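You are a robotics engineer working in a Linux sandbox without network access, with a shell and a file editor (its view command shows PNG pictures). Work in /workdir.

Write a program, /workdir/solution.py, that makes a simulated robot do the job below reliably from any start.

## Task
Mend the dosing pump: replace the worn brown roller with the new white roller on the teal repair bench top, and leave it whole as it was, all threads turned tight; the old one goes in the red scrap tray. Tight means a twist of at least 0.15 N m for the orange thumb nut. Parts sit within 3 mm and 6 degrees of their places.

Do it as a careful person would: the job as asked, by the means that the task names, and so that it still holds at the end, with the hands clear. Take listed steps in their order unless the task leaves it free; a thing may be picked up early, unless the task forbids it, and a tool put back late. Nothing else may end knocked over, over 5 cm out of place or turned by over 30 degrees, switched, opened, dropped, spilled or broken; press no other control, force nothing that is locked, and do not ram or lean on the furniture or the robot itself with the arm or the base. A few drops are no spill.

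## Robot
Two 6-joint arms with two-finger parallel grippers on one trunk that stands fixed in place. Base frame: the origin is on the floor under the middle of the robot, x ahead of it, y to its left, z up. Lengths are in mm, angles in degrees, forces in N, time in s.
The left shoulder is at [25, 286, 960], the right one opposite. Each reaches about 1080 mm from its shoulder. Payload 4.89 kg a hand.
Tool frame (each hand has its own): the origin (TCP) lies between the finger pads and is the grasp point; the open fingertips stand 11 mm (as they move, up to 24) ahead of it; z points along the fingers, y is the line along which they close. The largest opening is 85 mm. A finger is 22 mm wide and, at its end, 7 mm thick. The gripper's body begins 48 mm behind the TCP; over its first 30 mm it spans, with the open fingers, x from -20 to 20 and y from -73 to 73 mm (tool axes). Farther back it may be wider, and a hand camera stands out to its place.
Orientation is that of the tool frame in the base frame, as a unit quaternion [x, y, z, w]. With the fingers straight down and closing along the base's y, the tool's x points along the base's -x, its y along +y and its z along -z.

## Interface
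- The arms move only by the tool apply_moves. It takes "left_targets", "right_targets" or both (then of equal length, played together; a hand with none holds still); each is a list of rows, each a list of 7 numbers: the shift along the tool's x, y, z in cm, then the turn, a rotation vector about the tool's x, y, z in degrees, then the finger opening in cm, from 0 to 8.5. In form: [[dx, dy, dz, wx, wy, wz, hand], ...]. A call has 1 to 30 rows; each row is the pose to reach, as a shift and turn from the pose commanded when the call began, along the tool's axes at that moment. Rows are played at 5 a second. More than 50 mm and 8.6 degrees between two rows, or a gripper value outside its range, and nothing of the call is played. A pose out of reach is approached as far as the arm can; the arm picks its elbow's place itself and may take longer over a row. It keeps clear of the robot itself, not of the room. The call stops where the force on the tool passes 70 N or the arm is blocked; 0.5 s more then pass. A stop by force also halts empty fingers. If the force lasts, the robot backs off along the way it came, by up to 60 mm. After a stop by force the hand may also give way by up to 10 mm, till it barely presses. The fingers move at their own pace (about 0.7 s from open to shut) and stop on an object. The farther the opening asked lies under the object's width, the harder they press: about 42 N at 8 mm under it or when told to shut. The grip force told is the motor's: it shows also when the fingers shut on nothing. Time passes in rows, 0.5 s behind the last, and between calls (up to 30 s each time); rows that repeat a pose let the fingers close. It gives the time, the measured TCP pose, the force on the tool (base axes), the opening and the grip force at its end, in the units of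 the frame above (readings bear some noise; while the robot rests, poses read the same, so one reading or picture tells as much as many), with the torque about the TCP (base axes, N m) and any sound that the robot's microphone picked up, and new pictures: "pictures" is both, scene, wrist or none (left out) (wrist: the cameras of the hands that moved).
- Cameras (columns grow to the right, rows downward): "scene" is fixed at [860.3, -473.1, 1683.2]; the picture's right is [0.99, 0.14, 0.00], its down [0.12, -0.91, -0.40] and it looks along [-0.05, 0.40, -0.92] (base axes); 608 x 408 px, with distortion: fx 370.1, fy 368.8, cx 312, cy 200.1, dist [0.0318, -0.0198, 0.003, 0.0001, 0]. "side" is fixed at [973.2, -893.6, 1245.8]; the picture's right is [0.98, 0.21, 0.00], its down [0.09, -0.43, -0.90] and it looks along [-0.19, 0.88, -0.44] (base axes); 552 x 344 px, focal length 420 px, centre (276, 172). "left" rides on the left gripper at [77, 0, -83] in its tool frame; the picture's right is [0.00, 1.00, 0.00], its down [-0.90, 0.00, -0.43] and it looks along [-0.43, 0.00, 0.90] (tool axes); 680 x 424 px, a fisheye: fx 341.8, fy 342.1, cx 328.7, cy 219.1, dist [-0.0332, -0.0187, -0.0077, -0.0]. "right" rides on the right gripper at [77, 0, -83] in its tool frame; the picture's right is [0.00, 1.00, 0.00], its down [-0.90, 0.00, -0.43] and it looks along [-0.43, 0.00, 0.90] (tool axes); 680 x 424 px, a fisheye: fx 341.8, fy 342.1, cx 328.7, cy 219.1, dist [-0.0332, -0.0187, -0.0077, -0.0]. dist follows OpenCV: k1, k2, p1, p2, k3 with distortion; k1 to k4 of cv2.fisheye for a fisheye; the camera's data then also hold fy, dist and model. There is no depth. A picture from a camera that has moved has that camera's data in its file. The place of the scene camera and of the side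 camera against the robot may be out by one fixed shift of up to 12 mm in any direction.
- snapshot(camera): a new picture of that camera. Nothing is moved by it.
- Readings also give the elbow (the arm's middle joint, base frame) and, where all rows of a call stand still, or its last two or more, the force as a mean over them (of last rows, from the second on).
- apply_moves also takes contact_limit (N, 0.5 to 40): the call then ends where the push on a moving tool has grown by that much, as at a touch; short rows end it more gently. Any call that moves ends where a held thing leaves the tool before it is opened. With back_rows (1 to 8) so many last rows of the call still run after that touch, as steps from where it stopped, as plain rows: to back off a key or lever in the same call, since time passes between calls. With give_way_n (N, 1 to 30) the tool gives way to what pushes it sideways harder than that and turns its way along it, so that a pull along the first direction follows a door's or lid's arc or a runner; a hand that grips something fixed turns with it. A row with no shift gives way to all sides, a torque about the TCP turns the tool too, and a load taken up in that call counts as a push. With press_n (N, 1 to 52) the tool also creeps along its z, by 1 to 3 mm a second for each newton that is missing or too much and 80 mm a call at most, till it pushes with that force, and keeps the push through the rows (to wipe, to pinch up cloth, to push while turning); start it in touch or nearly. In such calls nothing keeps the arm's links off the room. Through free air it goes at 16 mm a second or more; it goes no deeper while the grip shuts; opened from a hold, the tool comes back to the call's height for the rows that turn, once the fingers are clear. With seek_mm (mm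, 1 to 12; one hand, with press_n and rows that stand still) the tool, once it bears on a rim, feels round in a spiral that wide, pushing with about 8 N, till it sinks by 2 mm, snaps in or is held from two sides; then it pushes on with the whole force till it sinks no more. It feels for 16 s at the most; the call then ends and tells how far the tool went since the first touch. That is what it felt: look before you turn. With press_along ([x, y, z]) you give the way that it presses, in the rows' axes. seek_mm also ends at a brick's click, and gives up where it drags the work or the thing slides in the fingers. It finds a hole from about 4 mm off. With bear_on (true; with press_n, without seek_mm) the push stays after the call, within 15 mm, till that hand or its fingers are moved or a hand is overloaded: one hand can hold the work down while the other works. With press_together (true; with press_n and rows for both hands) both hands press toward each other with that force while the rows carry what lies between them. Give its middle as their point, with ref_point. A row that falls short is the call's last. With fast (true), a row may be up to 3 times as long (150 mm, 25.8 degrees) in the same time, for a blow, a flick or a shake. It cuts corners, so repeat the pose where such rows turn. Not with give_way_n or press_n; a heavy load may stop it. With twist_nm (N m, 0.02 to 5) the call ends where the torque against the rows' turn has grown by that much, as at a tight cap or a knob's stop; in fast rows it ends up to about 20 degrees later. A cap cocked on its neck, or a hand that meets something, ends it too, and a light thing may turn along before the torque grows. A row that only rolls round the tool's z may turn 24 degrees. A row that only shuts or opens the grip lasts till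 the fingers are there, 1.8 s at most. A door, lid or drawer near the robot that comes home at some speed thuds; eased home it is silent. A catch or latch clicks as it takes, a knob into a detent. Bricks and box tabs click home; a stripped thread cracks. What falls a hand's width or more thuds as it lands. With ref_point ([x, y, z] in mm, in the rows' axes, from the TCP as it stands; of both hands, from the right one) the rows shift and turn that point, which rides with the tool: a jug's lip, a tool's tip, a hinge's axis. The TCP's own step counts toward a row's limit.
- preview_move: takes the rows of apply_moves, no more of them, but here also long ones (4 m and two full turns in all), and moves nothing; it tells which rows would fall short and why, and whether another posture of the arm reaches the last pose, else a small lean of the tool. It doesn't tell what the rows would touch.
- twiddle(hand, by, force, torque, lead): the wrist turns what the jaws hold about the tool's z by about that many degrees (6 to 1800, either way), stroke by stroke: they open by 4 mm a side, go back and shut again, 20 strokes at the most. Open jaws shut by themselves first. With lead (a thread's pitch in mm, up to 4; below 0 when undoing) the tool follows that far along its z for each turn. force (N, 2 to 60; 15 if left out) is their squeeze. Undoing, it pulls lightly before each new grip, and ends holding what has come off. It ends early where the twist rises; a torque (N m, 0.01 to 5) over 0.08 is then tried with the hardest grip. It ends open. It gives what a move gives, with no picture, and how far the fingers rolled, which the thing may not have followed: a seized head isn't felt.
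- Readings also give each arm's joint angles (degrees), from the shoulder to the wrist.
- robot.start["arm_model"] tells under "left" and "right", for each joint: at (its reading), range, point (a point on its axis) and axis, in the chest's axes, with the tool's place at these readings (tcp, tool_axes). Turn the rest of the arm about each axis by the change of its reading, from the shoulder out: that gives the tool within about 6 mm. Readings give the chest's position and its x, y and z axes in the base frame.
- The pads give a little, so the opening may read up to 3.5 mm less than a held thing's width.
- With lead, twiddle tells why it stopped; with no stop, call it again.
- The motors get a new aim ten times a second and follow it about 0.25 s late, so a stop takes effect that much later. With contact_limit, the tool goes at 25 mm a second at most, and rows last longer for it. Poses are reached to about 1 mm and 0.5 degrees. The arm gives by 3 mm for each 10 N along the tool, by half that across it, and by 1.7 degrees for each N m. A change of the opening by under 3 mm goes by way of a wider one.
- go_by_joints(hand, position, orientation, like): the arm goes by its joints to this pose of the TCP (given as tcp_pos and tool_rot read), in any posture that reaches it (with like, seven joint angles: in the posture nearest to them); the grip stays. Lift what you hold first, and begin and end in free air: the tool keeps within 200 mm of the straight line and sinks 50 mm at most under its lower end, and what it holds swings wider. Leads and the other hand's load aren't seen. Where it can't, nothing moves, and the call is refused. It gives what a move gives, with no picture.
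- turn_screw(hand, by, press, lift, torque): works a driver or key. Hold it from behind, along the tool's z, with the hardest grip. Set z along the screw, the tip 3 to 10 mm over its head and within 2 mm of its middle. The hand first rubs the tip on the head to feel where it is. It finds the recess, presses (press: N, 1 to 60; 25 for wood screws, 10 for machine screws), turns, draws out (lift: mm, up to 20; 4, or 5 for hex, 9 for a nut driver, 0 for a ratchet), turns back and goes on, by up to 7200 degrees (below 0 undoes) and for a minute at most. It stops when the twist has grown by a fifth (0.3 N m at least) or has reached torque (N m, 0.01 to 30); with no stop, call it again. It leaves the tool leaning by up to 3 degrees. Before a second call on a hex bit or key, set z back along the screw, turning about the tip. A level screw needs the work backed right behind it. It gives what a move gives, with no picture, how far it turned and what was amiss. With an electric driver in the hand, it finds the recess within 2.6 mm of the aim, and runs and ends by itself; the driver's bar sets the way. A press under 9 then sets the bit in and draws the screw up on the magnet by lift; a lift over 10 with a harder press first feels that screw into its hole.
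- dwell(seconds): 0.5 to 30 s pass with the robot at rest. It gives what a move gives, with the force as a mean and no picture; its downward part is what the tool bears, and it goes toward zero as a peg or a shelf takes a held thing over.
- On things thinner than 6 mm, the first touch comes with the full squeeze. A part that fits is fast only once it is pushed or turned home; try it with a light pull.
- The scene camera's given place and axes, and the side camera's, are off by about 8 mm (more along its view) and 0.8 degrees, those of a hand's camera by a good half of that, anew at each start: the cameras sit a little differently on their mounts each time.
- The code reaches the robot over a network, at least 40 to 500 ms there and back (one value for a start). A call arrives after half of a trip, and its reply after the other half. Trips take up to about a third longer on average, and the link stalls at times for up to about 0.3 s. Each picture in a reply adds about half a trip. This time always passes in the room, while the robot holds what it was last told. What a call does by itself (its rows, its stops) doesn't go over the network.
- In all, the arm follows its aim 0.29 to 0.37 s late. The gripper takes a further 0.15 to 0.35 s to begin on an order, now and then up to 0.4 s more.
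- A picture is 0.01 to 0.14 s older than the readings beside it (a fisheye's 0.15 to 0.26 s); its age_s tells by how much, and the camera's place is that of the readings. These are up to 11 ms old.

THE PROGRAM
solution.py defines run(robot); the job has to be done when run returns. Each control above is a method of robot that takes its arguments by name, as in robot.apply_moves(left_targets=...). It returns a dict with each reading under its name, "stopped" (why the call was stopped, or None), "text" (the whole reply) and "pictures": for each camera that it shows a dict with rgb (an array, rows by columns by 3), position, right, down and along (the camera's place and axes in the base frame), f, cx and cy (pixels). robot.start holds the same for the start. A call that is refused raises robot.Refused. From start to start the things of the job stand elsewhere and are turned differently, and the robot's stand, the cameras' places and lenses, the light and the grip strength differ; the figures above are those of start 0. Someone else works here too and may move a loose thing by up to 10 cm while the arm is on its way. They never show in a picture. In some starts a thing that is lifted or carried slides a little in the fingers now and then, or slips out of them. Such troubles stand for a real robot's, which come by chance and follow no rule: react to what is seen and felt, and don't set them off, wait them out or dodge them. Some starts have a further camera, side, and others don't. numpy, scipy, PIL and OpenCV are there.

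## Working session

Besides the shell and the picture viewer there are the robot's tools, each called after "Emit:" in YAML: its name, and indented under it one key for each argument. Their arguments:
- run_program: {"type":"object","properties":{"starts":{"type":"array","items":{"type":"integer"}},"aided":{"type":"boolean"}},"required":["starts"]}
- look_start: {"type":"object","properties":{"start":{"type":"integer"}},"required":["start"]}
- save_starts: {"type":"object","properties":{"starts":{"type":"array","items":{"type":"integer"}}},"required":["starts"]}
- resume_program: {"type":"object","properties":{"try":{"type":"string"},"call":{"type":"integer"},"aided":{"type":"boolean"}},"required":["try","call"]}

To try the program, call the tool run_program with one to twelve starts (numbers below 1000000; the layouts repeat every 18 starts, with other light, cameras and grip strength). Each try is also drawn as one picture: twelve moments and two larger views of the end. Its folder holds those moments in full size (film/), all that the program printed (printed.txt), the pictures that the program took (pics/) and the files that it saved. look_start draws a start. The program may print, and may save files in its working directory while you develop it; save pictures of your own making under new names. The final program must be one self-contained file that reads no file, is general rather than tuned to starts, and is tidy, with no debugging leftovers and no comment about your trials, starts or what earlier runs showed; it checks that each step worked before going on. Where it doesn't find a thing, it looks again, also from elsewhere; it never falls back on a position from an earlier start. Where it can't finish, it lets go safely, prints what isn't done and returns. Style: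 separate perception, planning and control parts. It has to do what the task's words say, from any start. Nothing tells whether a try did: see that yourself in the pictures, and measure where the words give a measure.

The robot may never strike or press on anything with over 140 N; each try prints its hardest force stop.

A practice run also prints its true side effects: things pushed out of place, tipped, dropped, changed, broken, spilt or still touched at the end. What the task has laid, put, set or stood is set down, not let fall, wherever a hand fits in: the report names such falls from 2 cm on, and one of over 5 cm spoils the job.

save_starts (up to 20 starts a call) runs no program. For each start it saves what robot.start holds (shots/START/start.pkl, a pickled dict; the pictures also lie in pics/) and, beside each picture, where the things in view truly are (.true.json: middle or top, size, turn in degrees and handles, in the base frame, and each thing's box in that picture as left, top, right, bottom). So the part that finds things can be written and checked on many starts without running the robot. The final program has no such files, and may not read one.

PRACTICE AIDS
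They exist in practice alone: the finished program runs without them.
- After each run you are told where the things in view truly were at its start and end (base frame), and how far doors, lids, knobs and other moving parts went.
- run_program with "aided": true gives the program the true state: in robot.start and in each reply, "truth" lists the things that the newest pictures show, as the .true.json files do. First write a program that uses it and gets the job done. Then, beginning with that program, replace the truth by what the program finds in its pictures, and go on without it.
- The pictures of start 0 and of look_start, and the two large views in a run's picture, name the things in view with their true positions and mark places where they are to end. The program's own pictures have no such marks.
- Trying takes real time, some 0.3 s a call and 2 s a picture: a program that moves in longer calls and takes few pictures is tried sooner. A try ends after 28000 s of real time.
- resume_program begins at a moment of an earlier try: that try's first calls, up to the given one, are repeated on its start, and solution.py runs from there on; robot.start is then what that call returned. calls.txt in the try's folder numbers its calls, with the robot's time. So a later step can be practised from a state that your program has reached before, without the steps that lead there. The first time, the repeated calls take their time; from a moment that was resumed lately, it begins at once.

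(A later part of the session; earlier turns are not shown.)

```bash
cd /workdir/dev; cat src/1_shapes.py src/2_perception.py
```

```text
"""Mends the dosing pump: opens it, swaps the worn roller for the new one, closes it and tightens the nuts.

The right hand does the work and its camera does the measuring. The file has five parts: shapes, perception,
planning, control and the job. Lengths are in mm, angles in degrees, forces in N and torques in N m.
"""
import itertools
from contextlib import suppress
from dataclasses import dataclass, replace
from functools import cached_property, lru_cache, partial

import cv2
import numpy as np
from scipy import linalg, ndimage
from scipy.spatial.transform import Rotation

# ======================================================================================================================
# Shapes: poses, and the build of the things and of the hand
# ======================================================================================================================

X, Y, Z = np.eye(3)


def length(v):
    return np.linalg.norm(v, axis=-1)


def unit(v):
    return v / np.maximum(length(v), 1e-9)[..., None]


def wrapped(angle, period=360):
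    return (angle + period / 2) % period - period / 2


def bearing(v):
    return np.degrees(np.arctan2(v[1], v[0]))


def angle_between(a, b):
    return np.degrees(np.arccos(np.clip(unit(a) @ unit(b), -1, 1)))


def turned(axis, angle=1.0):
    return cv2.Rodrigues(np.radians(angle) * np.asarray(axis, float))[0]


def rotation_vector(R):
    return Rotation.from_matrix(R).as_rotvec(degrees=True)


def swing(a, b):
    """The shortest rotation that takes direction a to direction b."""
    return turned(unit(np.cross(a, b)), angle_between(a, b))


def pointing_down(heading, lean=0.0):
    """Tool axes with the fingers down and the camera facing the heading; lean tips the fingers that way."""
    return turned(Z, heading) @ turned(Y, 180 - lean)


class Pose:
    """A position p and axes R."""

    def __init__(self, p=(0, 0, 0), R=np.eye(3)):
        self.p, self.R = np.array(p, float), np.array(R, float)

    def __mul__(self, other):
        return Pose(self.apply(other.p), self.R @ other.R)

    def inverse(self):
        return Pose(-self.R.T @ self.p, self.R.T)

    def apply(self, points):
        return np.asarray(points) @ self.R.T + self.p

    def raised(self, height):
        return Pose(self.p + height * Z, self.R)

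    def spun(self, angle):
        return Pose(self.p, self.R @ turned(Z, angle))

    def nudged(self, twist):
        """Shifted by twist[:3] and turned on the spot by the rotation vector twist[3:]."""
        return Pose(self.p + twist[:3], turned(twist[3:]) @ self.R)

    def toward(self, other, share):
        return self.nudged(share * np.r_[other.p - self.p, rotation_vector(other.R @ self.R.T)])

    def turn_to(self, other):
        return length(rotation_vector(self.R.T @ other.R))

    @property
    def axis(self):
        return self.R[:, 2]

    @property
    def yaw(self):
        return bearing(self.R[:, 0])

    @property
    def tilt(self):
        return angle_between(self.axis, Z)


def cylinder(radius, low, high, at=(0, 0), corners=40):
    around = np.arange(corners) * 2 * np.pi / corners
    rim = np.c_[np.cos(around), np.sin(around)] * radius + at
    return np.vstack([np.c_[rim, np.full(corners, z)] for z in {low, high}])


def block(x, y, z, step=np.inf):
    """A box as its corners or, with a step, as a grid of points."""
    sides = [np.unique(np.linspace(a, b, 2 + int(abs(b - a) / step))) for a, b in (x, y, z)]
    return np.array(list(itertools.product(*sides)))


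def rounded_block(x, y, z, radius):
    ball = unit(np.array([d for d in itertools.product((0, 0.5, 1), repeat=3) if max(d) == 1]))
    corners = block(x, y, z)
    outward = np.sign(corners - corners.mean(0))
    return (corners[:, None] + radius * outward[:, None] * (ball - 1)).reshape(-1, 3)


def both_sides(solid, axis=0):
    return [solid, solid * (1 - 2 * np.eye(3)[axis])]


@dataclass(frozen=True)
class Colour:
    hues: tuple = None      # lowest and highest; None for a colour that is told by its difference from the bench
    saturation: float = 0   # the least
    brightness: float = 0   # the least
    contrast: tuple = None  # the mix of red, green and blue that falls most clearly at its edge

    def resembles(self, other):
        if self.hues and other.hues:
            return self.hues[0] < other.hues[1] and other.hues[0] < self.hues[1]
        return self.hues == other.hues


ORANGE, BROWN = Colour((11, 42), 0.3, 35, (1, 0, -1)), Colour((12, 40), 0.35, 15, (0, 1, -1))
BLUE, RED = Colour((205, 250), 0.5, 25, (0, -1, 1)), Colour((-20, 11), 0.5, 40, (1, -1, 0))
YELLOW, TEAL = Colour((46, 72), 0.45, 90), Colour((150, 198), 0.28, 25)
PALE, NOT_TEAL = Colour(brightness=55, contrast=(1, -0.4, -0.3)), Colour(contrast=(1, -0.5, -0.4))


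@dataclass(frozen=True, eq=False)
class Shape:
    """A thing as a union of convex solids, in a frame at the middle of its foot."""
    colour: Colour
    solids: list            # what shows in its outline
    holes: list = ()        # rims of the openings that show from above
    holes_below: list = ()  # and of those that show from below
    faint: list = ()        # solids that show in some light only
    unseen: list = ()       # further solids that take up room
    symmetry: int = 0       # the turn about z that brings it onto itself; 0 if it is round
    reversible: bool = False
    width: float = 0        # between the fingers
    band: tuple = (0, 0)    # the heights between which the fingers hold it
    depth: float = 0        # how far the fingertips like to pass the middle of that band
    entry: float = 0        # how far above its seat it meets its pins

    @cached_property
    def bulk(self):
        return [*self.solids, *self.faint, *self.unseen]

    @cached_property
    def points(self):
        return np.vstack(self.bulk)

    @cached_property
    def middle(self):
        return (self.points.min(0) + self.points.max(0)) / 2

    @cached_property
    def radius(self):
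        return length(self.points - self.middle).max()


# The pump's frame lies on the bench under the rotor, x along the row of studs and y toward the motor housing.
STUD_X, PIN_RADIUS, PIN_ANGLES = 56, 18.9, (-90, 30, 150)
PINS = [turned(Z, angle) @ X * PIN_RADIUS for angle in PIN_ANGLES]
ROLLER_SEAT, DISC_SEAT, COVER_SEAT, NUT_SEAT = 33, 59, 65, 74
NUT_TOP, THREAD_PITCH, THREAD_LENGTH = 14, 1.0, 6.0
LABEL = np.array([38.7, 84.3, 51.4])

NUT = Shape(ORANGE, [cylinder(13, 5.3, NUT_TOP), cylinder(8, 0, 6)],
            holes=[cylinder(6, 15, 15)], holes_below=[cylinder(3.2, 0, 0)],
            width=26, band=(5.3, NUT_TOP), depth=6, entry=12)
COVER = Shape(PALE, [block((-68, 68), (-28, 28), (0, 9), step=12)], symmetry=180, reversible=True,
              width=56, band=(0, 9), depth=2.5, entry=21)
DISC = Shape(BLUE, [cylinder(27, 5, 6), cylinder(8, 6, 20)], faint=[cylinder(27, 0, 6)],
             holes=[cylinder(2.85, 6, 6, pin[:2], corners=16) for pin in PINS], symmetry=120,
             width=17, band=(7, 19), depth=4.5, entry=6)
ROLLER = Shape(PALE, [cylinder(9.85, 0, 26.2)], holes=[cylinder(3, 26, 26)], holes_below=[cylinder(3, 0, 0)],
               reversible=True, width=19.5, band=(0, 26), depth=3, entry=32)
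TRAY = Shape(RED, [rounded_block((-65, 65), (-50, 50), (0, 26), 3)], symmetry=180)
TRAY_FLOOR = 4
TRAY_BULK = [block((-65, 65), (-50, 50), (0, TRAY_FLOOR)), *both_sides(block((61, 65), (-50, 50), (0, 26))),
             *both_sides(block((-65, 65), (46, 50), (0, 26)), axis=1)]
PUMP_DECK = [block((-68, 68), (-47, 56), (0, 28)), cylinder(28, 0, ROLLER_SEAT)]
TUBE_ENDS = [*both_sides(block((27.5, 35), (-68, 0), (0, 49))), *both_sides(block((26, 37), (-50, -41), (0, 51)))]
TUBE_TRACK = [np.vstack([block((28, 45), (0, 0), (0, 54)) @ turned(Z, angle).T for angle in (first, first + 20)])
              for first in range(0, 180, 20)]
STUDS = both_sides(cylinder(3, 0, 86, (STUD_X, 0), corners=12))
PUMP = Shape(NOT_TEAL,
             [rounded_block((-75.4, 75.4), (-60.5, 112.5), (2.5, 22), 4),
              rounded_block((-75.4, 75.4), (56.3, 112.5), (10, 51), 3.8),
              *both_sides(rounded_block((46, 66), (-28, 28), (20, COVER_SEAT), 1.7))],
             unseen=[*PUMP_DECK, *TUBE_ENDS, *TUBE_TRACK, *STUDS])
PIN_SOLIDS = [cylinder(2.5, 0, COVER_SEAT, pin[:2], corners=12) for pin in PINS]

FULL_OPENING = 85
PAD_HALF_WIDTH, PAD_LENGTH, PAD_THICKNESS = 11, 38, 7
CAMERA_ON_HAND = Pose((77, 0, -83), np.array([Y, (-0.9025, 0, -0.4307), (-0.4307, 0, 0.9025)]).T)


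def fingertip(opening):
    """How far the fingertips stand ahead of the TCP."""
    return float(np.interp(opening, (20, 26, 40, 56, 70, 85), (24, 23.7, 22.6, 19.9, 16.5, 11.3)))


@lru_cache(maxsize=None)
def finger_solids(opening):
    """The pads, the backs of the fingers and their links, in the tool frame."""
    tip, face = fingertip(opening), opening / 2
    root, back = tip - PAD_LENGTH, face + PAD_THICKNESS
    pad = block((-PAD_HALF_WIDTH, PAD_HALF_WIDTH), (face, back), (root, tip), step=4.5)
    spine = np.vstack([block((-7, 7), (back, back + 3), (tip - 5, tip - 5), step=5),
                       block((-8, 8), (back, back + 9), (root, root), step=5)])
    links = np.vstack([block((-17, 17), (face + 2, face + 34), (root - 2, root - 2), step=9),
                       block((-20, 20), (12, 73), (-80, -80), step=15)])
    return [side for solid in (pad, spine, links) for side in both_sides(solid, axis=1)]


PALM, CAMERA_BODY = block((-20, 20), (-73, 73), (-48, -48), step=14), block((55, 100), (-22, 22), (-110, -65), step=20)
WRIST = [cylinder(radius, z, z, corners=18) for radius, z in ((48, -80), (50, -130), (58, -185), (60, -240))]
HAND_BODY = np.vstack([PALM, CAMERA_BODY, *WRIST])


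@dataclass(eq=False)
class Thing:
    name: str
    shape: Shape
    pose: Pose = None       # None while it is in the hand or its place isn't known
    seat: Pose = None       # where it belongs, in the pump's frame
    mounted: bool = False   # it sits on its pins and moves with the pump
    rise: float = 0         # how far above its seat it sits there
    last_seen: Pose = None  # where to begin looking when it is lost

    @property
    def place(self):
        return self.seat.raised(self.rise)

    @property
    def middle(self):
        return self.pose.apply(self.shape.middle)

    def lose(self, last_seen):
        self.last_seen, self.pose, self.mounted = last_seen, None, False


# ======================================================================================================================
# Perception: outlines of known shapes, laid on the colour edges in the pictures
# ======================================================================================================================

# The ways in which a pose may be off, each as large as its likely error: on a level support, and in free space.
LEVEL_MOVES = np.array([[5, 0, 0, 0, 0, 0], [0, 5, 0, 0, 0, 0], [0, 0, 0, 0, 0, 8.]])
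FREE_MOVES = np.diag([5, 5, 5, 20, 20, 20.])
MOUNT_ERROR = np.array([4, 4, 4, 0.5, 0.5, 0.5])
GOOD_MATCH, FAIR_MATCH = 0.7, 0.5


class View:
    """A picture with its camera. For a hand camera, mount corrects its place and opening places the fingers."""

    def __init__(self, picture, mount=np.zeros(6), opening=None):
        self.rgb = cv2.GaussianBlur(np.asarray(picture['rgb'], np.float32), (0, 0), 0.6)
        self.f = picture['f']
        self.K = np.array([[self.f, 0, picture['cx']], [0, picture.get('fy', self.f), picture['cy']], [0, 0, 1]], float)
        self.fisheye = picture.get('model') == 'fisheye'
        self.dist = np.array(picture.get('dist', np.zeros(5)), float)
        axes = np.array([picture['right'], picture['down'], picture['along']]).T
        self.stated = Pose(picture['position'], Rotation.from_matrix(axes).as_matrix())
        self.tool = self.stated * CAMERA_ON_HAND.inverse()
        self.remount(mount)
        self.visible = np.ones(self.rgb.shape[:2], bool)
        if opening is not None:
            self.visible = ~self.silhouette([self.tool.apply(solid) for solid in finger_solids(round(opening))])
        self._masks, self._edges = {}, {}

    def remount(self, mount):
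        self.pose = self.stated * Pose().nudged(mount)

    def pixels(self, points):
        q = self.pose.inverse().apply(np.atleast_2d(points))
        aside = np.maximum(length(q[:, :2]), 1e-9)
        off_axis = np.minimum(np.arctan2(aside, q[:, 2]), 1.3 if self.fisheye else 0.9)
        if self.fisheye:
            radius = off_axis * np.polyval([*self.dist[3::-1], 1], off_axis ** 2)
            flat = q[:, :2] * (radius / aside)[:, None]
        else:
            k1, k2, p1, p2, k3 = self.dist
            x, y = (q[:, :2] * (np.tan(off_axis) / aside)[:, None]).T
            r2 = x * x + y * y
            gain = np.polyval([k3, k2, k1, 1], r2)
            flat = np.c_[x * gain + 2 * p1 * x * y + p2 * (r2 + 2 * x * x),
                         y * gain + 2 * p2 * x * y + p1 * (r2 + 2 * y * y)]
        return flat * np.diag(self.K)[:2] + self.K[:2, 2]

    def rays(self, pixels):
        """Lines of sight through the pixels, in the camera's axes."""
        pixels = np.array(pixels, float).reshape(-1, 1, 2)
        if not len(pixels):
            return np.zeros((0, 3))
        undistort = cv2.fisheye.undistortPoints if self.fisheye else cv2.undistortPoints
        flat = undistort(pixels, self.K, self.dist)[:, 0]
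        return unit(np.c_[flat, np.ones(len(flat))])

    def sight(self, pixel):
        """The line of sight through one pixel, in the base's axes."""
        return self.pose.R @ self.rays(pixel)[0]

    def at_height(self, pixel, z):
        sight = self.sight(pixel)
        return self.pose.p + sight * (z - self.pose.p[2]) / min(sight[2], -0.05)

    def scale(self, point):
        """Pixels to a millimetre at that point."""
        return self.f / length(point - self.pose.p)

    def sample(self, image, points):
        """The value of a mask or channel where each point shows; 0 outside the picture."""
        column, row = np.round(self.pixels(points)).astype(int).T
        inside = (column >= 0) & (column < image.shape[1]) & (row >= 0) & (row < image.shape[0])
        return inside * image[np.where(inside, row, 0), np.where(inside, column, 0)]

    def silhouette(self, solids):
        canvas = np.zeros(self.rgb.shape[:2], np.uint8)
        for solid in solids:
            cv2.fillConvexPoly(canvas, cv2.convexHull(np.round(self.pixels(solid)).astype(np.int32)), 1)
        return canvas > 0

    def mask(self, colour):
        if colour not in self._masks:
            self._masks[colour] = self._classify(colour) & self.visible
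        return self._masks[colour]

    @cached_property
    def hsv(self):
        return cv2.cvtColor(self.rgb, cv2.COLOR_RGB2HSV)

    def _classify(self, colour):
        hue, saturation, brightness = cv2.split(self.hsv)

        def within(limits):
            low, high = limits.hues
            strong = (saturation >= limits.saturation) & (brightness >= limits.brightness)
< truncated lines 359-498 >
... area in (left_area, right_area)):
            continue
        pose = Pose(middle - (NUT_SEAT + 10) * Z, turned(Z, bearing(b - a)))
        miss = sum(min((length(pixel - view.pixels(pose.apply(point))[0]) for pixel, _ in blobs), default=np.inf)
                   for blobs, point in marks) / scale
        if miss < least:
            best, least = pose, miss
    if best is None:
        return None
    moves = np.vstack([LEVEL_MOVES, [*30 * unit(best.p - view.pose.p), 0, 0, 0]])
    return fit(PUMP, best, [view], moves, gates=(15 * view.scale(best.p), 3, 2))


def first_with_pump(views):
    """The first of the views that shows the whole pump, and the pump's rough pose; or two Nones."""
    for view in views:
        pose = spot_pump(view)
        if pose:
            return view, pose
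    return None, None


def calibrate(views, pump, whole):
    """The hand camera's mount and the pump's pose, solved together from views taken with the hand turned and leaned."""
    def unpack(x):
        for view in views:
            view.remount(x[:6] * MOUNT_ERROR)
        pose = pump.nudged(np.r_[x[6:9] * 15, 0, 0, x[9] * 3])
        return [(NUT, pose * Pose((side * STUD_X, 0, NUT_SEAT))) for side in (-1, 1)] + [(whole, pose)]

    def residuals(x):
        placed = unpack(x)
        return np.concatenate([outline_distance(*placed[i], view, rays) for view, i, rays in edges])

    x = np.zeros(10)
    for gate, count in ((45, 2), (12, 2), (5, 3), (2.5, 3)):
        edges = [(view, i, edges_near(shape, pose, view, gate, most=200))
                 for i, (shape, pose) in enumerate(unpack(x)[:count]) for view in views]
        x = robust_solve(residuals, x, gate / 4)
    return x[:6] * MOUNT_ERROR, unpack(x)[-1][1], np.median(np.abs(residuals(x)))


def sightings(shape, view, level, known):
    """Pixels of patches with the shape's colour and size outside the known solids, the most isolated first."""
    size = np.ptp(shape.points, axis=0)
    mask = view.mask(shape.colour) & ~ndimage.binary_dilation(view.silhouette(known), iterations=2)
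    labels, found = ndimage.label(ndimage.binary_opening(mask))[0], []
    for label, box in enumerate(ndimage.find_objects(labels), 1):
        box = tuple(slice(max(side.start - 5, 0), side.stop + 5) for side in box)
        patch = ndimage.binary_fill_holes(labels[box] == label)
        pixel = (ndimage.center_of_mass(patch) + np.array([side.start for side in box]))[::-1]
        long, wide, _ = size * view.scale(view.at_height(pixel, level + 10))
        if 0.2 < patch.sum() / (long * wide) < 3.5 and ndimage.distance_transform_edt(patch).max() > 0.2 * wide:
            rim = ndimage.binary_dilation(patch, iterations=5) & ~ndimage.binary_dilation(patch, iterations=2)
            found.append((view.mask(TEAL)[box][rim].mean(), pixel))
    return [pixel for _, pixel in sorted(found, key=lambda entry: -entry[0])]


def crossing(views, pixels):
    """The point nearest to the lines of sight through the pixels, and by how much they miss it."""
    across = [np.eye(3) - np.outer(view.sight(pixel), view.sight(pixel)) for view, pixel in zip(views, pixels)]
    point = np.linalg.lstsq(sum(across), sum(a @ view.pose.p for a, view in zip(across, views)), rcond=None)[0]
    return point, max(length(a @ (point - view.pose.p)) for a, view in zip(across, views))


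def any_pose(shape, middle, views):
    """The pose of a part that may stand, lie or lean, from two or more views."""
    attitudes = [turned(Z, spin) for spin in range(0, shape.symmetry or 1, 30)]
    if shape is not COVER:
        tilt = 40 if shape is DISC else 90
        attitudes += [turned(Z, spin) @ turned(Y, tilt) for spin in range(0, 180 if shape.reversible else 360, 45)]
    if not shape.reversible:
        attitudes.append(turned(Y, 180))
    pose = best_fit(shape, [Pose(middle - R @ shape.middle, R) for R in attitudes], views, FREE_MOVES)
    if shape is DISC:
        pose = best_fit(shape, [pose.spun(spin) for spin in range(0, 120, 20)], views, FREE_MOVES, (8, 3))
    return pose * Pose(2 * shape.middle, turned(Y, 180)) if shape.reversible and pose.tilt > 90 else pose


def in_hand(shape, held, view):
    """Where a held part shows in the tool frame. It can slide between the pads, and pitch or spin there."""
    x, y, z = view.tool.R.T
    pose = view.tool * held
    moves = linalg.block_diag([x, 2 * z, 0.3 * y], [2 * y, 2 * pose.axis])
    pose = fit(shape, pose, [view], moves, gates=(16, 6, 3))
    return view.tool.inverse() * pose, match(shape, pose, view)


def brown_on_top(view, pose):
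    """The hues of those of 24 points on the top of a roller at that pose that show brown."""
    ring = pose.apply(cylinder(6.5, 26, 26, corners=24))
    return view.sample(view.hsv[..., 0], ring)[view.sample(view.mask(BROWN), ring)]


class Bench:
    """The bench top around the pump: its level, and which ground has been seen to be bare."""
    SIZE, CELL = 1300, 4

    def __init__(self, pump):
        self.level = pump.p[2]
        self.corner = pump.p[:2] - self.SIZE / 2
        count = self.SIZE // self.CELL
        self.cells = self.corner + (np.indices((count, count))[::-1].reshape(2, -1).T + 0.5) * self.CELL
        self.bare = np.zeros((count, count), bool)

    def add_view(self, view):
        points = np.c_[self.cells, np.full(len(self.cells), self.level)]
        steep = unit(points - view.pose.p)[:, 2] < -0.35
        self.bare |= (steep & view.sample(ndimage.binary_erosion(view.mask(TEAL)), points)).reshape(self.bare.shape)

    def footprint(self, solid):
        return cv2.convexHull(np.round(solid[:, :2] - self.corner).astype(np.int32))

    def account_for(self, thing):
        """The ground under a known thing, and the little that it hides, holds nothing else."""
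        canvas = np.zeros(self.bare.shape, np.uint8)
        cv2.fillConvexPoly(canvas, self.footprint(thing.pose.apply(thing.shape.points)) // self.CELL, 1)
        self.bare |= ndimage.binary_dilation(canvas, iterations=4)

    def near_bare(self, point):
        return self.bare.ravel()[length(self.cells - point[:2]) < 45].any()

    def strange_heights(self):
        """Ground that never showed bare may hold something that rises steeply from its edge."""
        bare = ndimage.binary_closing(self.bare, iterations=2)
        top = np.full(bare.shape, 120, np.float32)
        if bare.any():
            cv2.fillConvexPoly(top, cv2.convexHull(cv2.findNonZero(bare.astype(np.uint8))), 270)
        heights = np.minimum(2.5 * self.CELL * ndimage.distance_transform_edt(~bare), top).astype(np.float32)
        return self.level + cv2.resize(heights, (self.SIZE, self.SIZE), interpolation=cv2.INTER_NEAREST)


class Scene:
    """The things of the job and what is known of their places."""

    def __init__(self, pump):
        self.pump, self.bench = Thing('pump', PUMP), Bench(pump)
        self.tray, self.new_roller = Thing('scrap tray', TRAY), Thing('white roller', ROLLER)
        self.nuts = [Thing(f'{name} thumb nut', NUT, seat=Pose((side * STUD_X, 0, NUT_SEAT)), mounted=True)
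                     for name, side in (('left', -1), ('right', 1))]
        self.cover = Thing('cover', COVER, seat=Pose(COVER_SEAT * Z), mounted=True)
        self.disc = Thing('rotor disc', DISC, seat=Pose(DISC_SEAT * Z), mounted=True)
        self.rollers = [Thing('roller', ROLLER, seat=Pose(pin + ROLLER_SEAT * Z), mounted=True) for pin in PINS]
        self.worn_roller = None
        self.parts = [*self.nuts, self.cover, self.disc, *self.rollers, self.new_roller]
        self.place_pump(pump)

    # Keeping the books

    def place_pump(self, pose):
        self.pump.pose = pose
        for part in self.parts:
            if part.mounted:
                part.pose = pose * part.place

    def mount(self, part, rise=0.0):
        part.mounted, part.rise = True, rise
        self.place_pump(self.pump.pose)

    def note_found(self, part, pose):
        """Takes a part's new pose, turned as little as its symmetry allows. On its own pins it counts as mounted."""
        alike = [pose.spun(spin) for spin in range(0, 360, part.shape.symmetry or 360)]
        part.pose = max(alike, key=lambda rival: rival.R[:, 0] @ part.last_seen.R[:, 0])
        if part.seat and pose.tilt < 10:
            x, y, z = pose.p - self.seat_of(part).p
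            play = THREAD_LENGTH if part.shape is NUT else 0
            if np.hypot(x, y) < 2.5 and -3 < z < play + 3:
                self.mount(part, np.clip(z, 0, play))

    def seat_of(self, part):
        return self.pump.pose * part.seat

    def pump_outline(self):
        """The pump's shape together with the outer parts mounted on it."""
        mounted = [part for part in (*self.nuts, self.cover) if part.mounted]
        return Shape(PUMP.colour, PUMP.solids + [part.place.apply(s) for part in mounted for s in part.shape.solids])

    def solids(self, things):
        return [thing.pose.apply(solid) for thing in things if thing.pose
                for solid in (TRAY_BULK if thing is self.tray else thing.shape.bulk)]

    def over_pump(self, point, margin=0):
        local = self.pump.pose.inverse().apply(point)[:2]
        return ((local > PUMP.points.min(0)[:2] - margin) & (local < PUMP.points.max(0)[:2] + margin)).all()

    def in_tray(self, point):
        return (np.abs(self.tray.pose.inverse().apply(point)[:2]) < (61, 46)).all()

    def plausible(self, point):
        """Whether a part could rest at that point, as against a drawing of one on something upright."""
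        height = point[2] - self.bench.level
        if self.over_pump(point, 30):
            return -30 < height < 115
        return -30 < height < 40 and self.bench.near_bare(point)

    # Reading pictures: each reading is True if it has succeeded

    def track_pump(self, view):
        """Follows the pump in a close view, as long as it is about where it was."""
        shape, old = self.pump_outline(), self.pump.pose
        new = fit(shape, old, [view], gates=(14, 6, 2.5))
        if support(shape, new, [view]) < 180:
            return False
        self.place_pump(old.toward(new, 0.6) if length(new.p - old.p) < 0.8 else new)
        return True

    def find_pump(self, view):
        """Finds the pump again by its label, in a view from high up."""
        shape, old = self.pump_outline(), self.pump.pose
        labels = [view.at_height(pixel, old.p[2] + LABEL[2]) for pixel, _ in view.blobs(YELLOW)[:4]]
        attitudes = [old.spun(spin).R for spin in range(0, 360, 20)]
        pose = best_fit(shape, [old, *(Pose(label - R @ LABEL, R) for label in labels for R in attitudes)], [view])
        if match(shape, pose, view) < FAIR_MATCH:
            return False
        self.place_pump(pose)
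        return True

    def find_tray(self, view):
        found = sightings(TRAY, view, self.bench.level, [])
        middles = [view.at_height(pixel, self.bench.level + 13) - 13 * Z for pixel in found]
        guesses = [Pose(middle, turned(Z, yaw)) for middle in middles for yaw in (0, 45, 90, 135)]
        pose = best_fit(TRAY, guesses, [view]) if guesses else None
        if pose is None or match(TRAY, pose, view) < 0.6:
            return False
        self.tray.pose = pose
        return True

    def measure_rotor(self, view):
        """Reads the rotor's angle from the holes in its disc."""
        old = self.disc.pose
        pose = best_fit(DISC, [old.spun(spin) for spin in range(0, DISC.symmetry, 15)], [view], gates=(8, 3))
        if match(DISC, pose, view) < FAIR_MATCH or length(pose.p - old.p) > 3:
            return False
        for part in (self.disc, *self.rollers):
            part.seat = Pose().spun(wrapped(pose.yaw - old.yaw, DISC.symmetry)) * part.seat
        self.place_pump(self.pump.pose)
        return True

    def identify_worn_roller(self, view):
        """Picks out the brown roller and notes its own hue, by which it is told from the beige tube."""
        worn = max(self.rollers, key=lambda roller: len(brown_on_top(view, roller.pose)))
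        hues = brown_on_top(view, worn.pose)
        if len(hues) < 12:
            return False
        worn.shape = replace(ROLLER, colour=replace(BROWN, hues=(BROWN.hues[0], float(np.median(hues)) + 6)))
        worn.name, self.worn_roller, self.new_roller.seat = 'worn roller', worn, worn.seat
        return True

    def confirm(self, part, view):
        """Refines the place of a loose part, as long as it is about where it was."""
        pose = fit(part.shape, part.pose, [view])
        if length(pose.p - part.pose.p) > 5 or match(part.shape, pose, view) < GOOD_MATCH:
            return False
        part.pose = pose
        return True

    def shows_seated(self, part, view):
        seat = self.seat_of(part)
        pose = fit(part.shape, seat, [view], np.diag([0.4, 0.4, 5, 0, 0, 0])[:3])
        return match(part.shape, pose, view) >= FAIR_MATCH and pose.p[2] <= seat.p[2] + 2.5

    def shows_in_tray(self, part, view):
        self.find_tray(view)
        return any(self.in_tray(point) for point in self.spots(part, view))

    # Finding a part that may be anywhere

    def sightings(self, part, view):
        """Pixels of patches that may be the part and aren't explained by other things."""
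        others = [thing for thing in (self.pump, *self.parts)
                  if thing is not part and thing.shape.colour.resembles(part.shape.colour)]
        return sightings(part.shape, view, self.bench.level, self.solids(others))

    def spots(self, part, view):
        """Where those patches are if they are on the bench."""
        return [view.at_height(pixel, self.bench.level + 13) for pixel in self.sightings(part, view)]

    def recognise(self, part, views):
        """The part's pose from two views, or None."""
        pairs = itertools.product(*(self.sightings(part, view) for view in views))
        crossings = sorted((crossing(views, pair) for pair in pairs), key=lambda found: found[1])
        for middle, miss in [found for found in crossings if self.plausible(found[0])][:4]:
            if miss < 3 + part.shape.radius / 4:
                pose = any_pose(part.shape, middle, views)
                if np.mean([match(part.shape, pose, view) for view in views]) > FAIR_MATCH:
                    return self._at_rest(part.shape, pose, views)
        return None

    def _at_rest(self, shape, pose, views):
        """A part that seems to stand or lie flat does so exactly, and one that seems to be on the bench is on it."""
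        on_bench = abs(pose.apply(shape.points)[:, 2].min() - self.bench.level) < 4
        excess = wrapped(pose.tilt, 90)
        if abs(excess) > (10 if on_bench else 4):
            return pose
        R = turned(unit(np.cross(pose.axis, Z)), excess) @ pose.R
        pose = Pose(pose.apply(shape.middle) - R @ shape.middle, R)
        if on_bench:
            pose = pose.raised(self.bench.level - pose.apply(shape.points)[:, 2].min())
        return fit(shape, pose, views)
```

```bash
cd /workdir/dev; sed -n 92,245p src/2_perception.py
```

```text
        hue, saturation, brightness = cv2.split(self.hsv)

        def within(limits):
            low, high = limits.hues
            strong = (saturation >= limits.saturation) & (brightness >= limits.brightness)
            return strong & ((hue - low) % 360 <= high - low)

        if colour not in (TEAL, NOT_TEAL, PALE):
            return within(colour)
        teal = within(TEAL)
        washed_out = saturation < (np.percentile(saturation[teal], 65) if teal.any() else 0.42) - 0.1
        if colour is PALE:
            return washed_out & (brightness > colour.brightness)
        teal &= ~washed_out
        return teal if colour is TEAL else ~teal

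    def edges(self, colour):
        """Rays through the border of that colour, each set to a fraction of a pixel."""
        if colour not in self._edges:
            self._edges[colour] = self.rays(self._border(ndimage.binary_opening(self.mask(colour)), colour.contrast))
        return self._edges[colour]

    def _border(self, region, contrast):
        rows, columns = np.argwhere(region & ~ndimage.binary_erosion(region, border_value=1))[:30000].T
        if not len(rows):
            return []
        soft = cv2.GaussianBlur(region.astype(np.float32), (0, 0), 1.5)
        outward = -unit(np.c_[cv2.Sobel(soft, -1, 1, 0)[rows, columns], cv2.Sobel(soft, -1, 0, 1)[rows, columns]])
        steps = np.arange(-5, 4.6, 0.5)
        across = (np.c_[columns, rows][:, None] + steps[:, None] * outward[:, None]).astype(np.float32)

        def sampled(image):
            return cv2.remap(image.astype(np.float32), across, None, cv2.INTER_LINEAR, borderMode=cv2.BORDER_REPLICATE)

        fall = np.maximum(-np.diff(sampled(self.rgb @ contrast)), 0)
        steepest = 3 + fall[:, 3:-3].argmax(1)
        fall *= np.abs(np.arange(fall.shape[1]) - steepest[:, None]) <= 3
        offset = fall @ (steps[1:] - 0.25) / np.maximum(fall.sum(1), 1e-6)
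        sound = (fall.sum(1) > 5) & (sampled(self.visible)[:, 8:-2].min(1) > 0.5)
        return (np.c_[columns, rows] + offset[:, None] * outward)[sound]

    def blobs(self, colour):
        """The middle pixel and the area of each patch of that colour."""
        patches = ndimage.binary_opening(self.mask(colour)).astype(np.uint8)
        _, _, stats, middles = cv2.connectedComponentsWithStats(patches)
        return [(middle, area) for middle, area in zip(middles[1:], stats[1:, cv2.CC_STAT_AREA]) if area >= 8]


def outline_distance(shape, pose, view, rays):
    """How many pixels each ray passes outside the shape's outline; below 0 inside it."""
    seen = view.pose.inverse() * pose
    ahead = unit(seen.apply(shape.middle))
    aside = unit(np.cross(Y, ahead))
    axes = np.array([aside, np.cross(ahead, aside), ahead]).T

    def flattened(points):
        points = points @ axes
        return view.f * points[:, :2] / np.maximum(points[:, 2], 0.05 * length(points))[:, None]

    def outside(solid):
        corners = flattened(seen.apply(solid))
        corners = corners[cv2.convexHull(corners.astype(np.float32), returnPoints=False)[:, 0]]
        normals = unit((np.roll(corners, -1, 0) - corners)[:, ::-1] * (1, -1))
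        return (spots @ normals.T - (corners * normals).sum(1)).max(1)

    spots = flattened(rays)
    distance = np.min([outside(solid) for solid in shape.solids], axis=0)
    for solid in shape.faint:
        distance = np.minimum(distance, np.maximum(outside(solid), 0))
    facing = seen.axis @ ahead
    holes = shape.holes if facing < -0.2 else shape.holes_below if facing > 0.2 else ()
    return np.max([distance, *(-outside(rim) for rim in holes)], axis=0)


def edges_near(shape, pose, view, gate, most=300):
    """The edge rays of the shape's colour within so many pixels of its outline."""
    rays = view.edges(shape.colour)
    middle = view.pose.inverse().apply(pose.apply(shape.middle))
    cone = np.arcsin(min(shape.radius / length(middle), 1)) + gate / view.f
    rays = rays[rays @ unit(middle) > np.cos(cone)]
    rays = rays[np.abs(outline_distance(shape, pose, view, rays)) < gate]
    return rays[::1 + len(rays) // most]


def robust_solve(residuals, start, softness, rounds=7):
    """Gauss-Newton that gives little weight to outliers. The unknowns are scaled to about 1 and drawn lightly to 0."""
    x, identity = np.array(start, float), np.eye(len(start))
    for _ in range(rounds):
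        r = residuals(x)
        slopes = np.array([(residuals(x + 1e-3 * e) - r) / 1e-3 for e in identity])
        weighted = slopes / (1 + (r / softness) ** 2)
        step = np.linalg.solve(weighted @ slopes.T + 2 * identity, -(weighted @ r + 2 * x))
        x += step
        if length(step) < 0.004:
            break
    return x


def fit(shape, pose, views, moves=LEVEL_MOVES, gates=(12, 3)):
    """The pose, reached by the given moves, that lays the shape's outline best on the edges in the views."""
    x = np.zeros(len(moves))
    for gate in gates:
        edges = [(view, edges_near(shape, pose.nudged(x @ moves), view, gate)) for view in views]
        x = robust_solve(lambda x: np.concatenate([outline_distance(shape, pose.nudged(x @ moves), view, rays)
                                                   for view, rays in edges]), x, gate / 4)
    return pose.nudged(x @ moves)


def match(shape, pose, view):
    """The share of the outline's inside that has the shape's colour, less a penalty for that colour around it."""
    corners = view.pixels(pose.apply(shape.points))
    low, high = corners.min(0).astype(int) - 8, corners.max(0).astype(int) + 8
    step = 1 + int(np.prod(high - low) ** 0.5 / 70)
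    pixels = np.mgrid[low[0]:high[0]:step, low[1]:high[1]:step].reshape(2, -1).T
    in_picture = ((pixels >= 0) & (pixels < view.visible.shape[::-1])).all(1)
    pixels = pixels[in_picture]
    pixels = pixels[view.visible[pixels[:, 1], pixels[:, 0]]]
    distance = outline_distance(shape, pose, view, view.rays(pixels))
    coloured = view.mask(shape.colour)[pixels[:, 1], pixels[:, 0]]
    inside, around = coloured[distance < -1], coloured[(distance > 1.5) & (distance < 6)]
    if in_picture.mean() < 0.5 or len(inside) < 15 or len(around) < 10:
        return 0.0
    return inside.mean() - around.mean() ** 2


def support(shape, pose, views):
    """A count of the edge points on the outline, to choose between rival poses of one shape."""
    return sum(np.exp(-outline_distance(shape, pose, view, edges_near(shape, pose, view, 3, most=9999)) ** 2).sum()
               for view in views)


def best_fit(shape, guesses, views, moves=LEVEL_MOVES, gates=(30, 10, 3)):
    poses = [fit(shape, guess, views, moves, gates) for guess in guesses]
    return max(poses, key=lambda pose: support(shape, pose, views))


def spot_pump(view):
    """The rough pose of the whole pump from its nuts, knob and label, or None. The nuts' spacing gives the distance."""
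    marks = ((view.blobs(YELLOW), LABEL), (view.blobs(BLUE), (DISC_SEAT + 15) * Z))
    oranges, best, least = sorted(view.blobs(ORANGE), key=lambda blob: -blob[1])[:20], None, 30
    for (left, left_area), (right, right_area) in itertools.permutations(oranges, 2):
        a, b = (view.at_height(pixel, view.pose.p[2] - 1) - view.pose.p for pixel in (left, right))
        middle = view.pose.p + (a + b) * STUD_X / length(a - b)
        scale = view.scale(middle)
        if not all(0.25 < area / (np.pi * (NUT.width / 2 * scale) ** 2) < 1.8 for area in (left_area, right_area)):
            continue
        pose = Pose(middle - (NUT_SEAT + 10) * Z, turned(Z, bearing(b - a)))
        miss = sum(min((length(pixel - view.pixels(pose.apply(point))[0]) for pixel, _ in blobs), default=np.inf)
                   for blobs, point in marks) / scale
        if miss < least:
            best, least = pose, miss
    if best is None:
        return None
    moves = np.vstack([LEVEL_MOVES, [*30 * unit(best.p - view.pose.p), 0, 0, 0]])
```

```bash
cd /workdir/dev; cat src/3_planning.py src/5_job.py
```

```text
# ======================================================================================================================
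# Planning: what the arm reaches, and grips, places and paths that keep the hand clear
# ======================================================================================================================

LEANS = (0, 22, 12, 30, -15, -30, -45, -60)
LOWEST_LEAN, HIGHEST_LEAN = -66, 31
WRIST_RANGE = 168
CARRY_HEIGHT, TRAVEL_MARGIN = 36, 12
# Where each part waits if there is room, in the pump's frame.
PARKING = {'left thumb nut': (-130, -40, 0), 'right thumb nut': (105, -110, 0),
           'cover': (0, -140, 0), 'rotor disc': (-125, -125, 0)}
SPARE_PARKING = (-140, 20, 0)
# Views for calibration: heading against the way out from the shoulder, lean, and shift outward and to the left.
CALIBRATION_VIEWS = ((0, 22, 0, 0), (0, 0, -45, 0), (90, 0, 0, 30), (90, -30, -15, 0),
                     (-90, -30, -15, 0), (-90, 0, 0, -30), (-160, 0, -40, 0))


class Kinematics:
    """The arm in closed form: a pan joint, two links in one plane and a wrist of three joints."""

    def __init__(self, start, side):
        chest = Pose(start['chest position'], np.array(start['chest axes']).T)
        model = start['arm_model'][side]
        point, axis, tcp = chest.apply(model['point']), np.array(model['axis']) @ chest.R.T, chest.apply(model['tcp'])
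        self.shoulder = point[0]
        self.span = sum(length(np.cross(point[b] - point[a], axis[1])) for a, b in ((1, 3), (3, 4)))
        self.offset = (point[5] - point[0]) @ axis[1]
        self.wrist_link, self.hand_link = (abs((tcp - point[5]) @ axis[joint]) for joint in (5, 6))

    def outward(self, point):
        return bearing(point - self.shoulder)

    def _wrist(self, p, fingers):
        """The first wrist joint in the arm's plane, and the way from it to the tool's axis."""
        centre = p - self.hand_link * fingers
        pan = self.outward(centre) - np.degrees(np.arcsin(self.offset / max(length((centre - self.shoulder)[:2]), 200)))
        normal = turned(Z, pan) @ Y
        link = unit(np.cross(fingers, normal))
        return centre - self.offset * normal - self.wrist_link * link, link

    def roll(self, tool):
        """The angle of the last joint."""
        return bearing(self._wrist(tool.p, tool.axis)[1] @ tool.R * (-1, 1, 1))

    def with_roll(self, p, fingers, roll):
        link = self._wrist(p, fingers)[1]
        return Pose(p, np.array([-link, np.cross(link, fingers), fingers]).T @ turned(Z, roll))

    def reaches(self, tool, level):
        wrist = self._wrist(tool.p, tool.axis)[0]
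        return (300 < length(wrist - self.shoulder) < self.span - 7 and wrist[2] > level + 135
                and abs(self.roll(tool)) <= WRIST_RANGE + 3)


class Relief:
    """The height of whatever stands on the bench, millimetre by millimetre, without the part that is to be taken."""

    def __init__(self, scene, without=None):
        bench = scene.bench
        self.level, self.corner = bench.level, bench.corner
        things = [thing for thing in (scene.pump, scene.tray, *scene.parts) if thing.pose]
        for thing in things:
            bench.account_for(thing)
        solids = scene.solids([thing for thing in things if thing is not without])
        solids += [scene.pump.pose.spun(scene.disc.seat.yaw).apply(pin) for pin in PIN_SOLIDS]
        known = np.zeros((bench.SIZE, bench.SIZE), np.float32)
        for solid in sorted(solids, key=lambda solid: solid[:, 2].max()):
            cv2.fillConvexPoly(known, bench.footprint(solid), float(solid[:, 2].max()))
        self._maps = {0: np.maximum(known, bench.strange_heights())}

    def _cells(self, points):
        return tuple(np.clip(np.round(points[:, :2] - self.corner), 0, Bench.SIZE - 1).astype(int).T[::-1])

    def height(self, points, spread):
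        """The greatest height within the spread of each point."""
        if spread not in self._maps:
            disc = cv2.getStructuringElement(cv2.MORPH_ELLIPSE, (2 * spread + 1,) * 2)
            self._maps[spread] = cv2.dilate(self._maps[0], disc)
        return self._maps[spread][self._cells(points)]

    @cached_property
    def _clearances(self):
        return cv2.distanceTransform(np.uint8(self._maps[0] < self.level + 1), cv2.DIST_L2, 5)

    def clearance(self, points):
        """How far the bench is bare around each point."""
        return self._clearances[self._cells(points)]

    def gap(self, points, spread):
        return (points[:, 2] - self.height(points, spread)).min()

    def has_room(self, tool, openings):
        """Whether the hand fits at that pose, and so anywhere straight above it, at each of the openings."""
        return (all(self.gap(tool.apply(np.vstack(finger_solids(round(opening)))), 1) >= 1 for opening in openings)
                and self.gap(tool.apply(HAND_BODY), 8) >= 6)

    def rise_to_travel(self, tool, carried):
        """How far the hand, with the solids that it carries, has to rise from that pose to move about freely."""
        points = tool.apply(np.vstack([HAND_BODY, *carried]))
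        return max(0, TRAVEL_MARGIN - self.gap(points, 12), self.level + CARRY_HEIGHT - points[:, 2].min())


class Planner:
    """Plans for the scene as it stands. A grip is given as "held", the part's pose in the tool frame."""

    def __init__(self, kinematics, scene, without=None):
        self.kinematics, self.relief = kinematics, Relief(scene, without)
        self.pump, self.tray = scene.pump.pose, scene.tray.pose

    def headings(self, favourite=None, step=15):
        favourite = self.pump.yaw + 90 if favourite is None else favourite
        return [favourite + turn for turn in sorted(range(step - 180, 181, step), key=abs)]

    def can_work_at(self, tool, openings, rise=30):
        return (all(self.kinematics.reaches(tool.raised(height), self.relief.level) for height in (0, rise))
                and self.relief.has_room(tool, openings))

    def path(self, start, goal, carried, stride):
        """Poses that lead up, across just clear of everything, and down to the goal, within the wrist's range."""
        roll, shift, tip = self.kinematics.roll(start), goal.p - start.p, goal.axis - start.axis
        turn = self.kinematics.roll(goal) - roll
        steps = max(length(shift[:2]) / stride, (abs(turn) + angle_between(start.axis, goal.axis)) / 7)
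        if steps < 0.3:
            return [goal]
        poses = [self.kinematics.with_roll(start.p + share * shift, unit(start.axis + share * tip), roll + share * turn)
                 for share in np.linspace(0, 1, 2 + int(steps))]
        rises = ndimage.maximum_filter1d([self.relief.rise_to_travel(pose, carried) for pose in poses], 3)
        return [pose.raised(rise) for pose, rise in zip(poses, rises)] + [goal]

    def viewpoints(self, point, distance):
        """Up to two poses from which the camera sees the point from clearly different sides."""
        found = []
        for lean, heading in itertools.product((0, 20, 30), self.headings()):
            R = pointing_down(heading, lean)
            tool = Pose(point - distance * R[:, 2], R)
            tool = tool.raised(self.relief.rise_to_travel(tool, finger_solids(FULL_OPENING)))
            sight = unit(point - (tool * CAMERA_ON_HAND).p)
            if (tool.p[2] < point[2] + distance + 70 and self.kinematics.reaches(tool, self.relief.level)
                    and all(angle_between(sight, other) > 28 for _, other in found)):
                found.append((tool, sight))
            if len(found) == 2:
                break
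        return [tool for tool, _ in found]

    def calibration_poses(self):
        """Poses over the pump with the hand turned and leaned in many ways."""
        top, outward = self.pump.p + (NUT_SEAT + NUT_TOP) * Z, self.kinematics.outward(self.pump.p)
        tools = [Pose(top + turned(Z, outward) @ (out, left, 0), pointing_down(outward + heading, lean)) * Pose(-62 * Z)
                 for heading, lean, out, left in CALIBRATION_VIEWS]
        return [tool for tool in tools if self.kinematics.reaches(tool, self.relief.level)]

    def ring_of_stations(self):
        """Points to look at, in order to see the bench all round the pump."""
        return [self.pump.apply(turned(Z, angle) @ X * radius + 10 * Z)
                for radius in (170, 330) for angle in (-90, -150, -30, 180, 0)]

    def grasp(self, part, next_place):
        """A tool pose and opening to take the part so that next_place(part, held) has an answer, or None."""
        for lean, spare in itertools.product(LEANS, (16, 9)):
            for tool in itertools.islice(self._grips(part, lean, spare), 3 if part.pose.tilt < 5 else 80):
                if next_place(part, tool.inverse() * part.pose):
                    return tool, part.shape.width + spare
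        return None

    def _grips(self, part, lean, spare):
        """Tool poses at that lean which hold the part well and have room, the most central grips first."""
        shape, pose = part.shape, part.pose
        attitudes, band_middle = self._attitudes(part, lean), pose.apply(np.mean(shape.band) * Z)
        for deeper, aside in itertools.product((0, -2, 3, -3.5, -5, -6), (0, 4, -4, 7, -7, 9, -9, 11, -11)):
            for R in attitudes:
                tool = Pose(band_middle - R @ (aside, 0, fingertip(shape.width) - shape.depth - deeper), R)
                if (self._holds_well(shape, tool.inverse() * pose)
                        and self.can_work_at(tool, (shape.width + spare, shape.width), shape.entry + 10)):
                    yield tool
                    if not 5 <= pose.tilt <= 175:
                        break

    def pinch(self, part):
        """A tool pose and opening for any grip at all on the top of a part that is hemmed in, or None."""
        points = part.pose.apply(part.shape.points)
        for depth, spare in itertools.product((12, 9, 6), (9, 5)):
            level = points[:, 2].max() - depth
            top = points[points[:, 2] > level]
            middle = np.r_[top.mean(0)[:2], level]
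            spans = {heading: (top - middle) @ pointing_down(heading)[:, 1] for heading in self.headings()}
            narrowest_first = sorted(spans, key=lambda heading: np.ptp(spans[heading]) // 3)
            for lean, aside, heading in itertools.product(LEANS[:6], (0, 5, -5, 10, -10, 14, -14), narrowest_first):
                R, width = pointing_down(heading, lean), np.ptp(spans[heading])
                tool = Pose(middle - R @ (aside, width / 2 - spans[heading].max(), fingertip(width)), R)
                if width + spare < FULL_OPENING and self.can_work_at(tool, (width + spare, width)):
                    return tool, width + spare
        return None

    def _attitudes(self, part, lean):
        """Tool axes whose fingers close across the part."""
        shape, pose = part.shape, part.pose
        if shape is COVER:
            across = [pose.R[:, 1], -pose.R[:, 1]]
        elif 5 <= pose.tilt <= 175:
            across = [side * unit(np.cross(pose.axis, Z)) for side in (1, -1)]
        else:
            hole_in_view = [pose.yaw + angle + 180 for angle in PIN_ANGLES] if shape is DISC else []
            return [pointing_down(heading, lean) for heading in hole_in_view + self.headings()]
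        attitudes = [pointing_down(bearing(line) - 90, lean) for line in across]
        return sorted((swing(R[:, 1], line) @ R for R, line in zip(attitudes, across)),
                      key=lambda R: abs(self.kinematics.roll(Pose(pose.p, R))))

    @staticmethod
    def _holds_well(shape, held):
        """Whether enough of the part's band lies between the pads."""
        x, _, z = held.apply(np.outer(np.linspace(*shape.band, 20), Z)).T
        share = np.mean((np.abs(x) < PAD_HALF_WIDTH - 0.5) & (z < fingertip(shape.width) - 0.5))
        return share * np.ptp(shape.band) >= min(0.6 * np.ptp(shape.band), 9)

    def on_seat(self, part, held):
        """The tool pose that has the held part on its seat, or None. A nut leaves the wrist a full stroke."""
        shape, seat = part.shape, self.pump * part.seat
        if shape is NUT and (angle_between(held.axis, -Z) > 2.5 or length(held.apply(NUT_TOP * Z)[:2]) > 1.5):
            return None
        tools = [seat.spun(spin) * held.inverse() for spin in range(0, 360, shape.symmetry or 10)]
        if shape is NUT:
            tools.sort(key=lambda tool: abs(self.kinematics.roll(tool) + WRIST_RANGE - 5))
        elif not shape.symmetry:
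            tools.sort(key=lambda tool: angle_between(np.cross(tool.R[:, 1], Z), (self.pump.p - seat.p) * (1, 1, 0)))
        return next((tool for tool in tools if tool.axis[2] < -0.85
                     and self.can_work_at(tool, (shape.width + 8, shape.width), shape.entry + 15)), None)

    def on_bench(self, part, held, tilt=0):
        """A tool pose that sets the held part down on bare bench at that tilt (None: at any), or None."""
        shape, level, wish = part.shape, self.relief.level, self.pump.apply(PARKING.get(part.name, SPARE_PARKING))
        around = block((-200, 200), (-200, 200), (0, 0), step=15)
        spots = wish + around[np.argsort(length(around))]
        spots = spots[self.relief.clearance(spots) > 44][:200]
        headings = self.headings(self.pump.yaw, 90) if shape is COVER else self.headings(step=30)
        for lean in self._leans(shape, held, tilt):
            attitudes = [pointing_down(heading, lean) for heading in headings]
            choices = list(itertools.product(spots, attitudes))
            if tilt != 0:
                # A part that lies is easiest to right when its top faces the robot.
                outward = turned(Z, self.kinematics.outward(wish)) @ X
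                choices.sort(key=lambda choice: round(choice[1] @ held.axis @ outward, 1))
            for spot, R in choices:
                tool = self._standing(shape, held, R, spot, level)
                if (self.can_work_at(tool, (shape.width + 16, shape.width), 60)
                        and self.relief.clearance((tool * held).apply(shape.points)).min() > 22):
                    return tool
        return None

    def in_tray(self, part, held, tilts=(0, 90, None)):
        """A tool pose that sets the held part down on the tray's floor at one of the tilts, or None."""
        shape, floor = part.shape, self.tray.p[2] + TRAY_FLOOR
        inside = block((-36, 36), (-22, 22), (0, 0), step=12)
        spots = self.tray.apply(inside[np.argsort(length(inside))])
        headings = self.headings(self.kinematics.outward(self.tray.p), step=30)
        leans = [lean for tilt in tilts for lean in self._leans(shape, held, tilt)]
        for lean, spot, heading in itertools.product(leans, spots, headings):
            tool = self._standing(shape, held, pointing_down(heading, lean), spot, floor)
            if self.can_work_at(tool, (shape.width + 12,), 45):
                return tool
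        return None

    def _leans(self, shape, held, tilt):
        """The leans of the tool that give the held part that tilt and let it meet the ground before the fingers do."""
        upright = np.degrees(np.arctan2(-held.axis[0], -held.axis[2]))
        fingers = np.vstack(finger_solids(round(shape.width)))
        period = 180 if shape.reversible else 360
        leans = LEANS if tilt is None else {round(wrapped(upright + side * tilt, period), 1) for side in (1, -1)}
        return [lean for lean in leans if LOWEST_LEAN <= lean <= HIGHEST_LEAN
                and self._standing(shape, held, pointing_down(0, lean), np.zeros(3), 0).apply(fingers)[:, 2].min() >= 1]

    @staticmethod
    def _standing(shape, held, R, spot, level):
        """The tool pose with axes R that has the part's middle over the spot and its lowest point on the level."""
        placed = Pose(R=R) * held
        return Pose([*(spot - placed.apply(shape.middle))[:2], level - placed.apply(shape.points)[:, 2].min()], R)


# ======================================================================================================================
# The job
# ======================================================================================================================

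STEPS = (
    ('find the pump, the tray and the new roller', Worker.survey),
    ('take off the left thumb nut', lambda worker: worker.take_off(worker.scene.nuts[0])),
    ('take off the right thumb nut', lambda worker: worker.take_off(worker.scene.nuts[1])),
    ('take off the cover', lambda worker: worker.take_off(worker.scene.cover)),
    ('take off the rotor disc', Worker.take_off_disc),
    ('put the worn roller in the scrap tray', Worker.scrap_worn_roller),
    ('fit the white roller', lambda worker: worker.put_on(worker.scene.new_roller)),
    ('fit the rotor disc', lambda worker: worker.put_on(worker.scene.disc)),
    ('fit the cover', lambda worker: worker.put_on(worker.scene.cover)),
    ('fit and tighten the left thumb nut', lambda worker: worker.put_on(worker.scene.nuts[0])),
    ('fit and tighten the right thumb nut', lambda worker: worker.put_on(worker.scene.nuts[1])),
)


def run(robot):
    worker, to_do = Worker(robot), dict(STEPS)
    try:
        for name, step in STEPS:
            step(worker)
            del to_do[name]
        print('The pump is mended.')
    except Exception as trouble:
        print(f'Stopped, because {trouble}. Not done: {"; ".join(to_do)}.')
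    try:
        worker.stand_back()
    except (Setback, robot.Refused) as trouble:
        print(f'The hand has stopped short of its resting place: {trouble}.')
```

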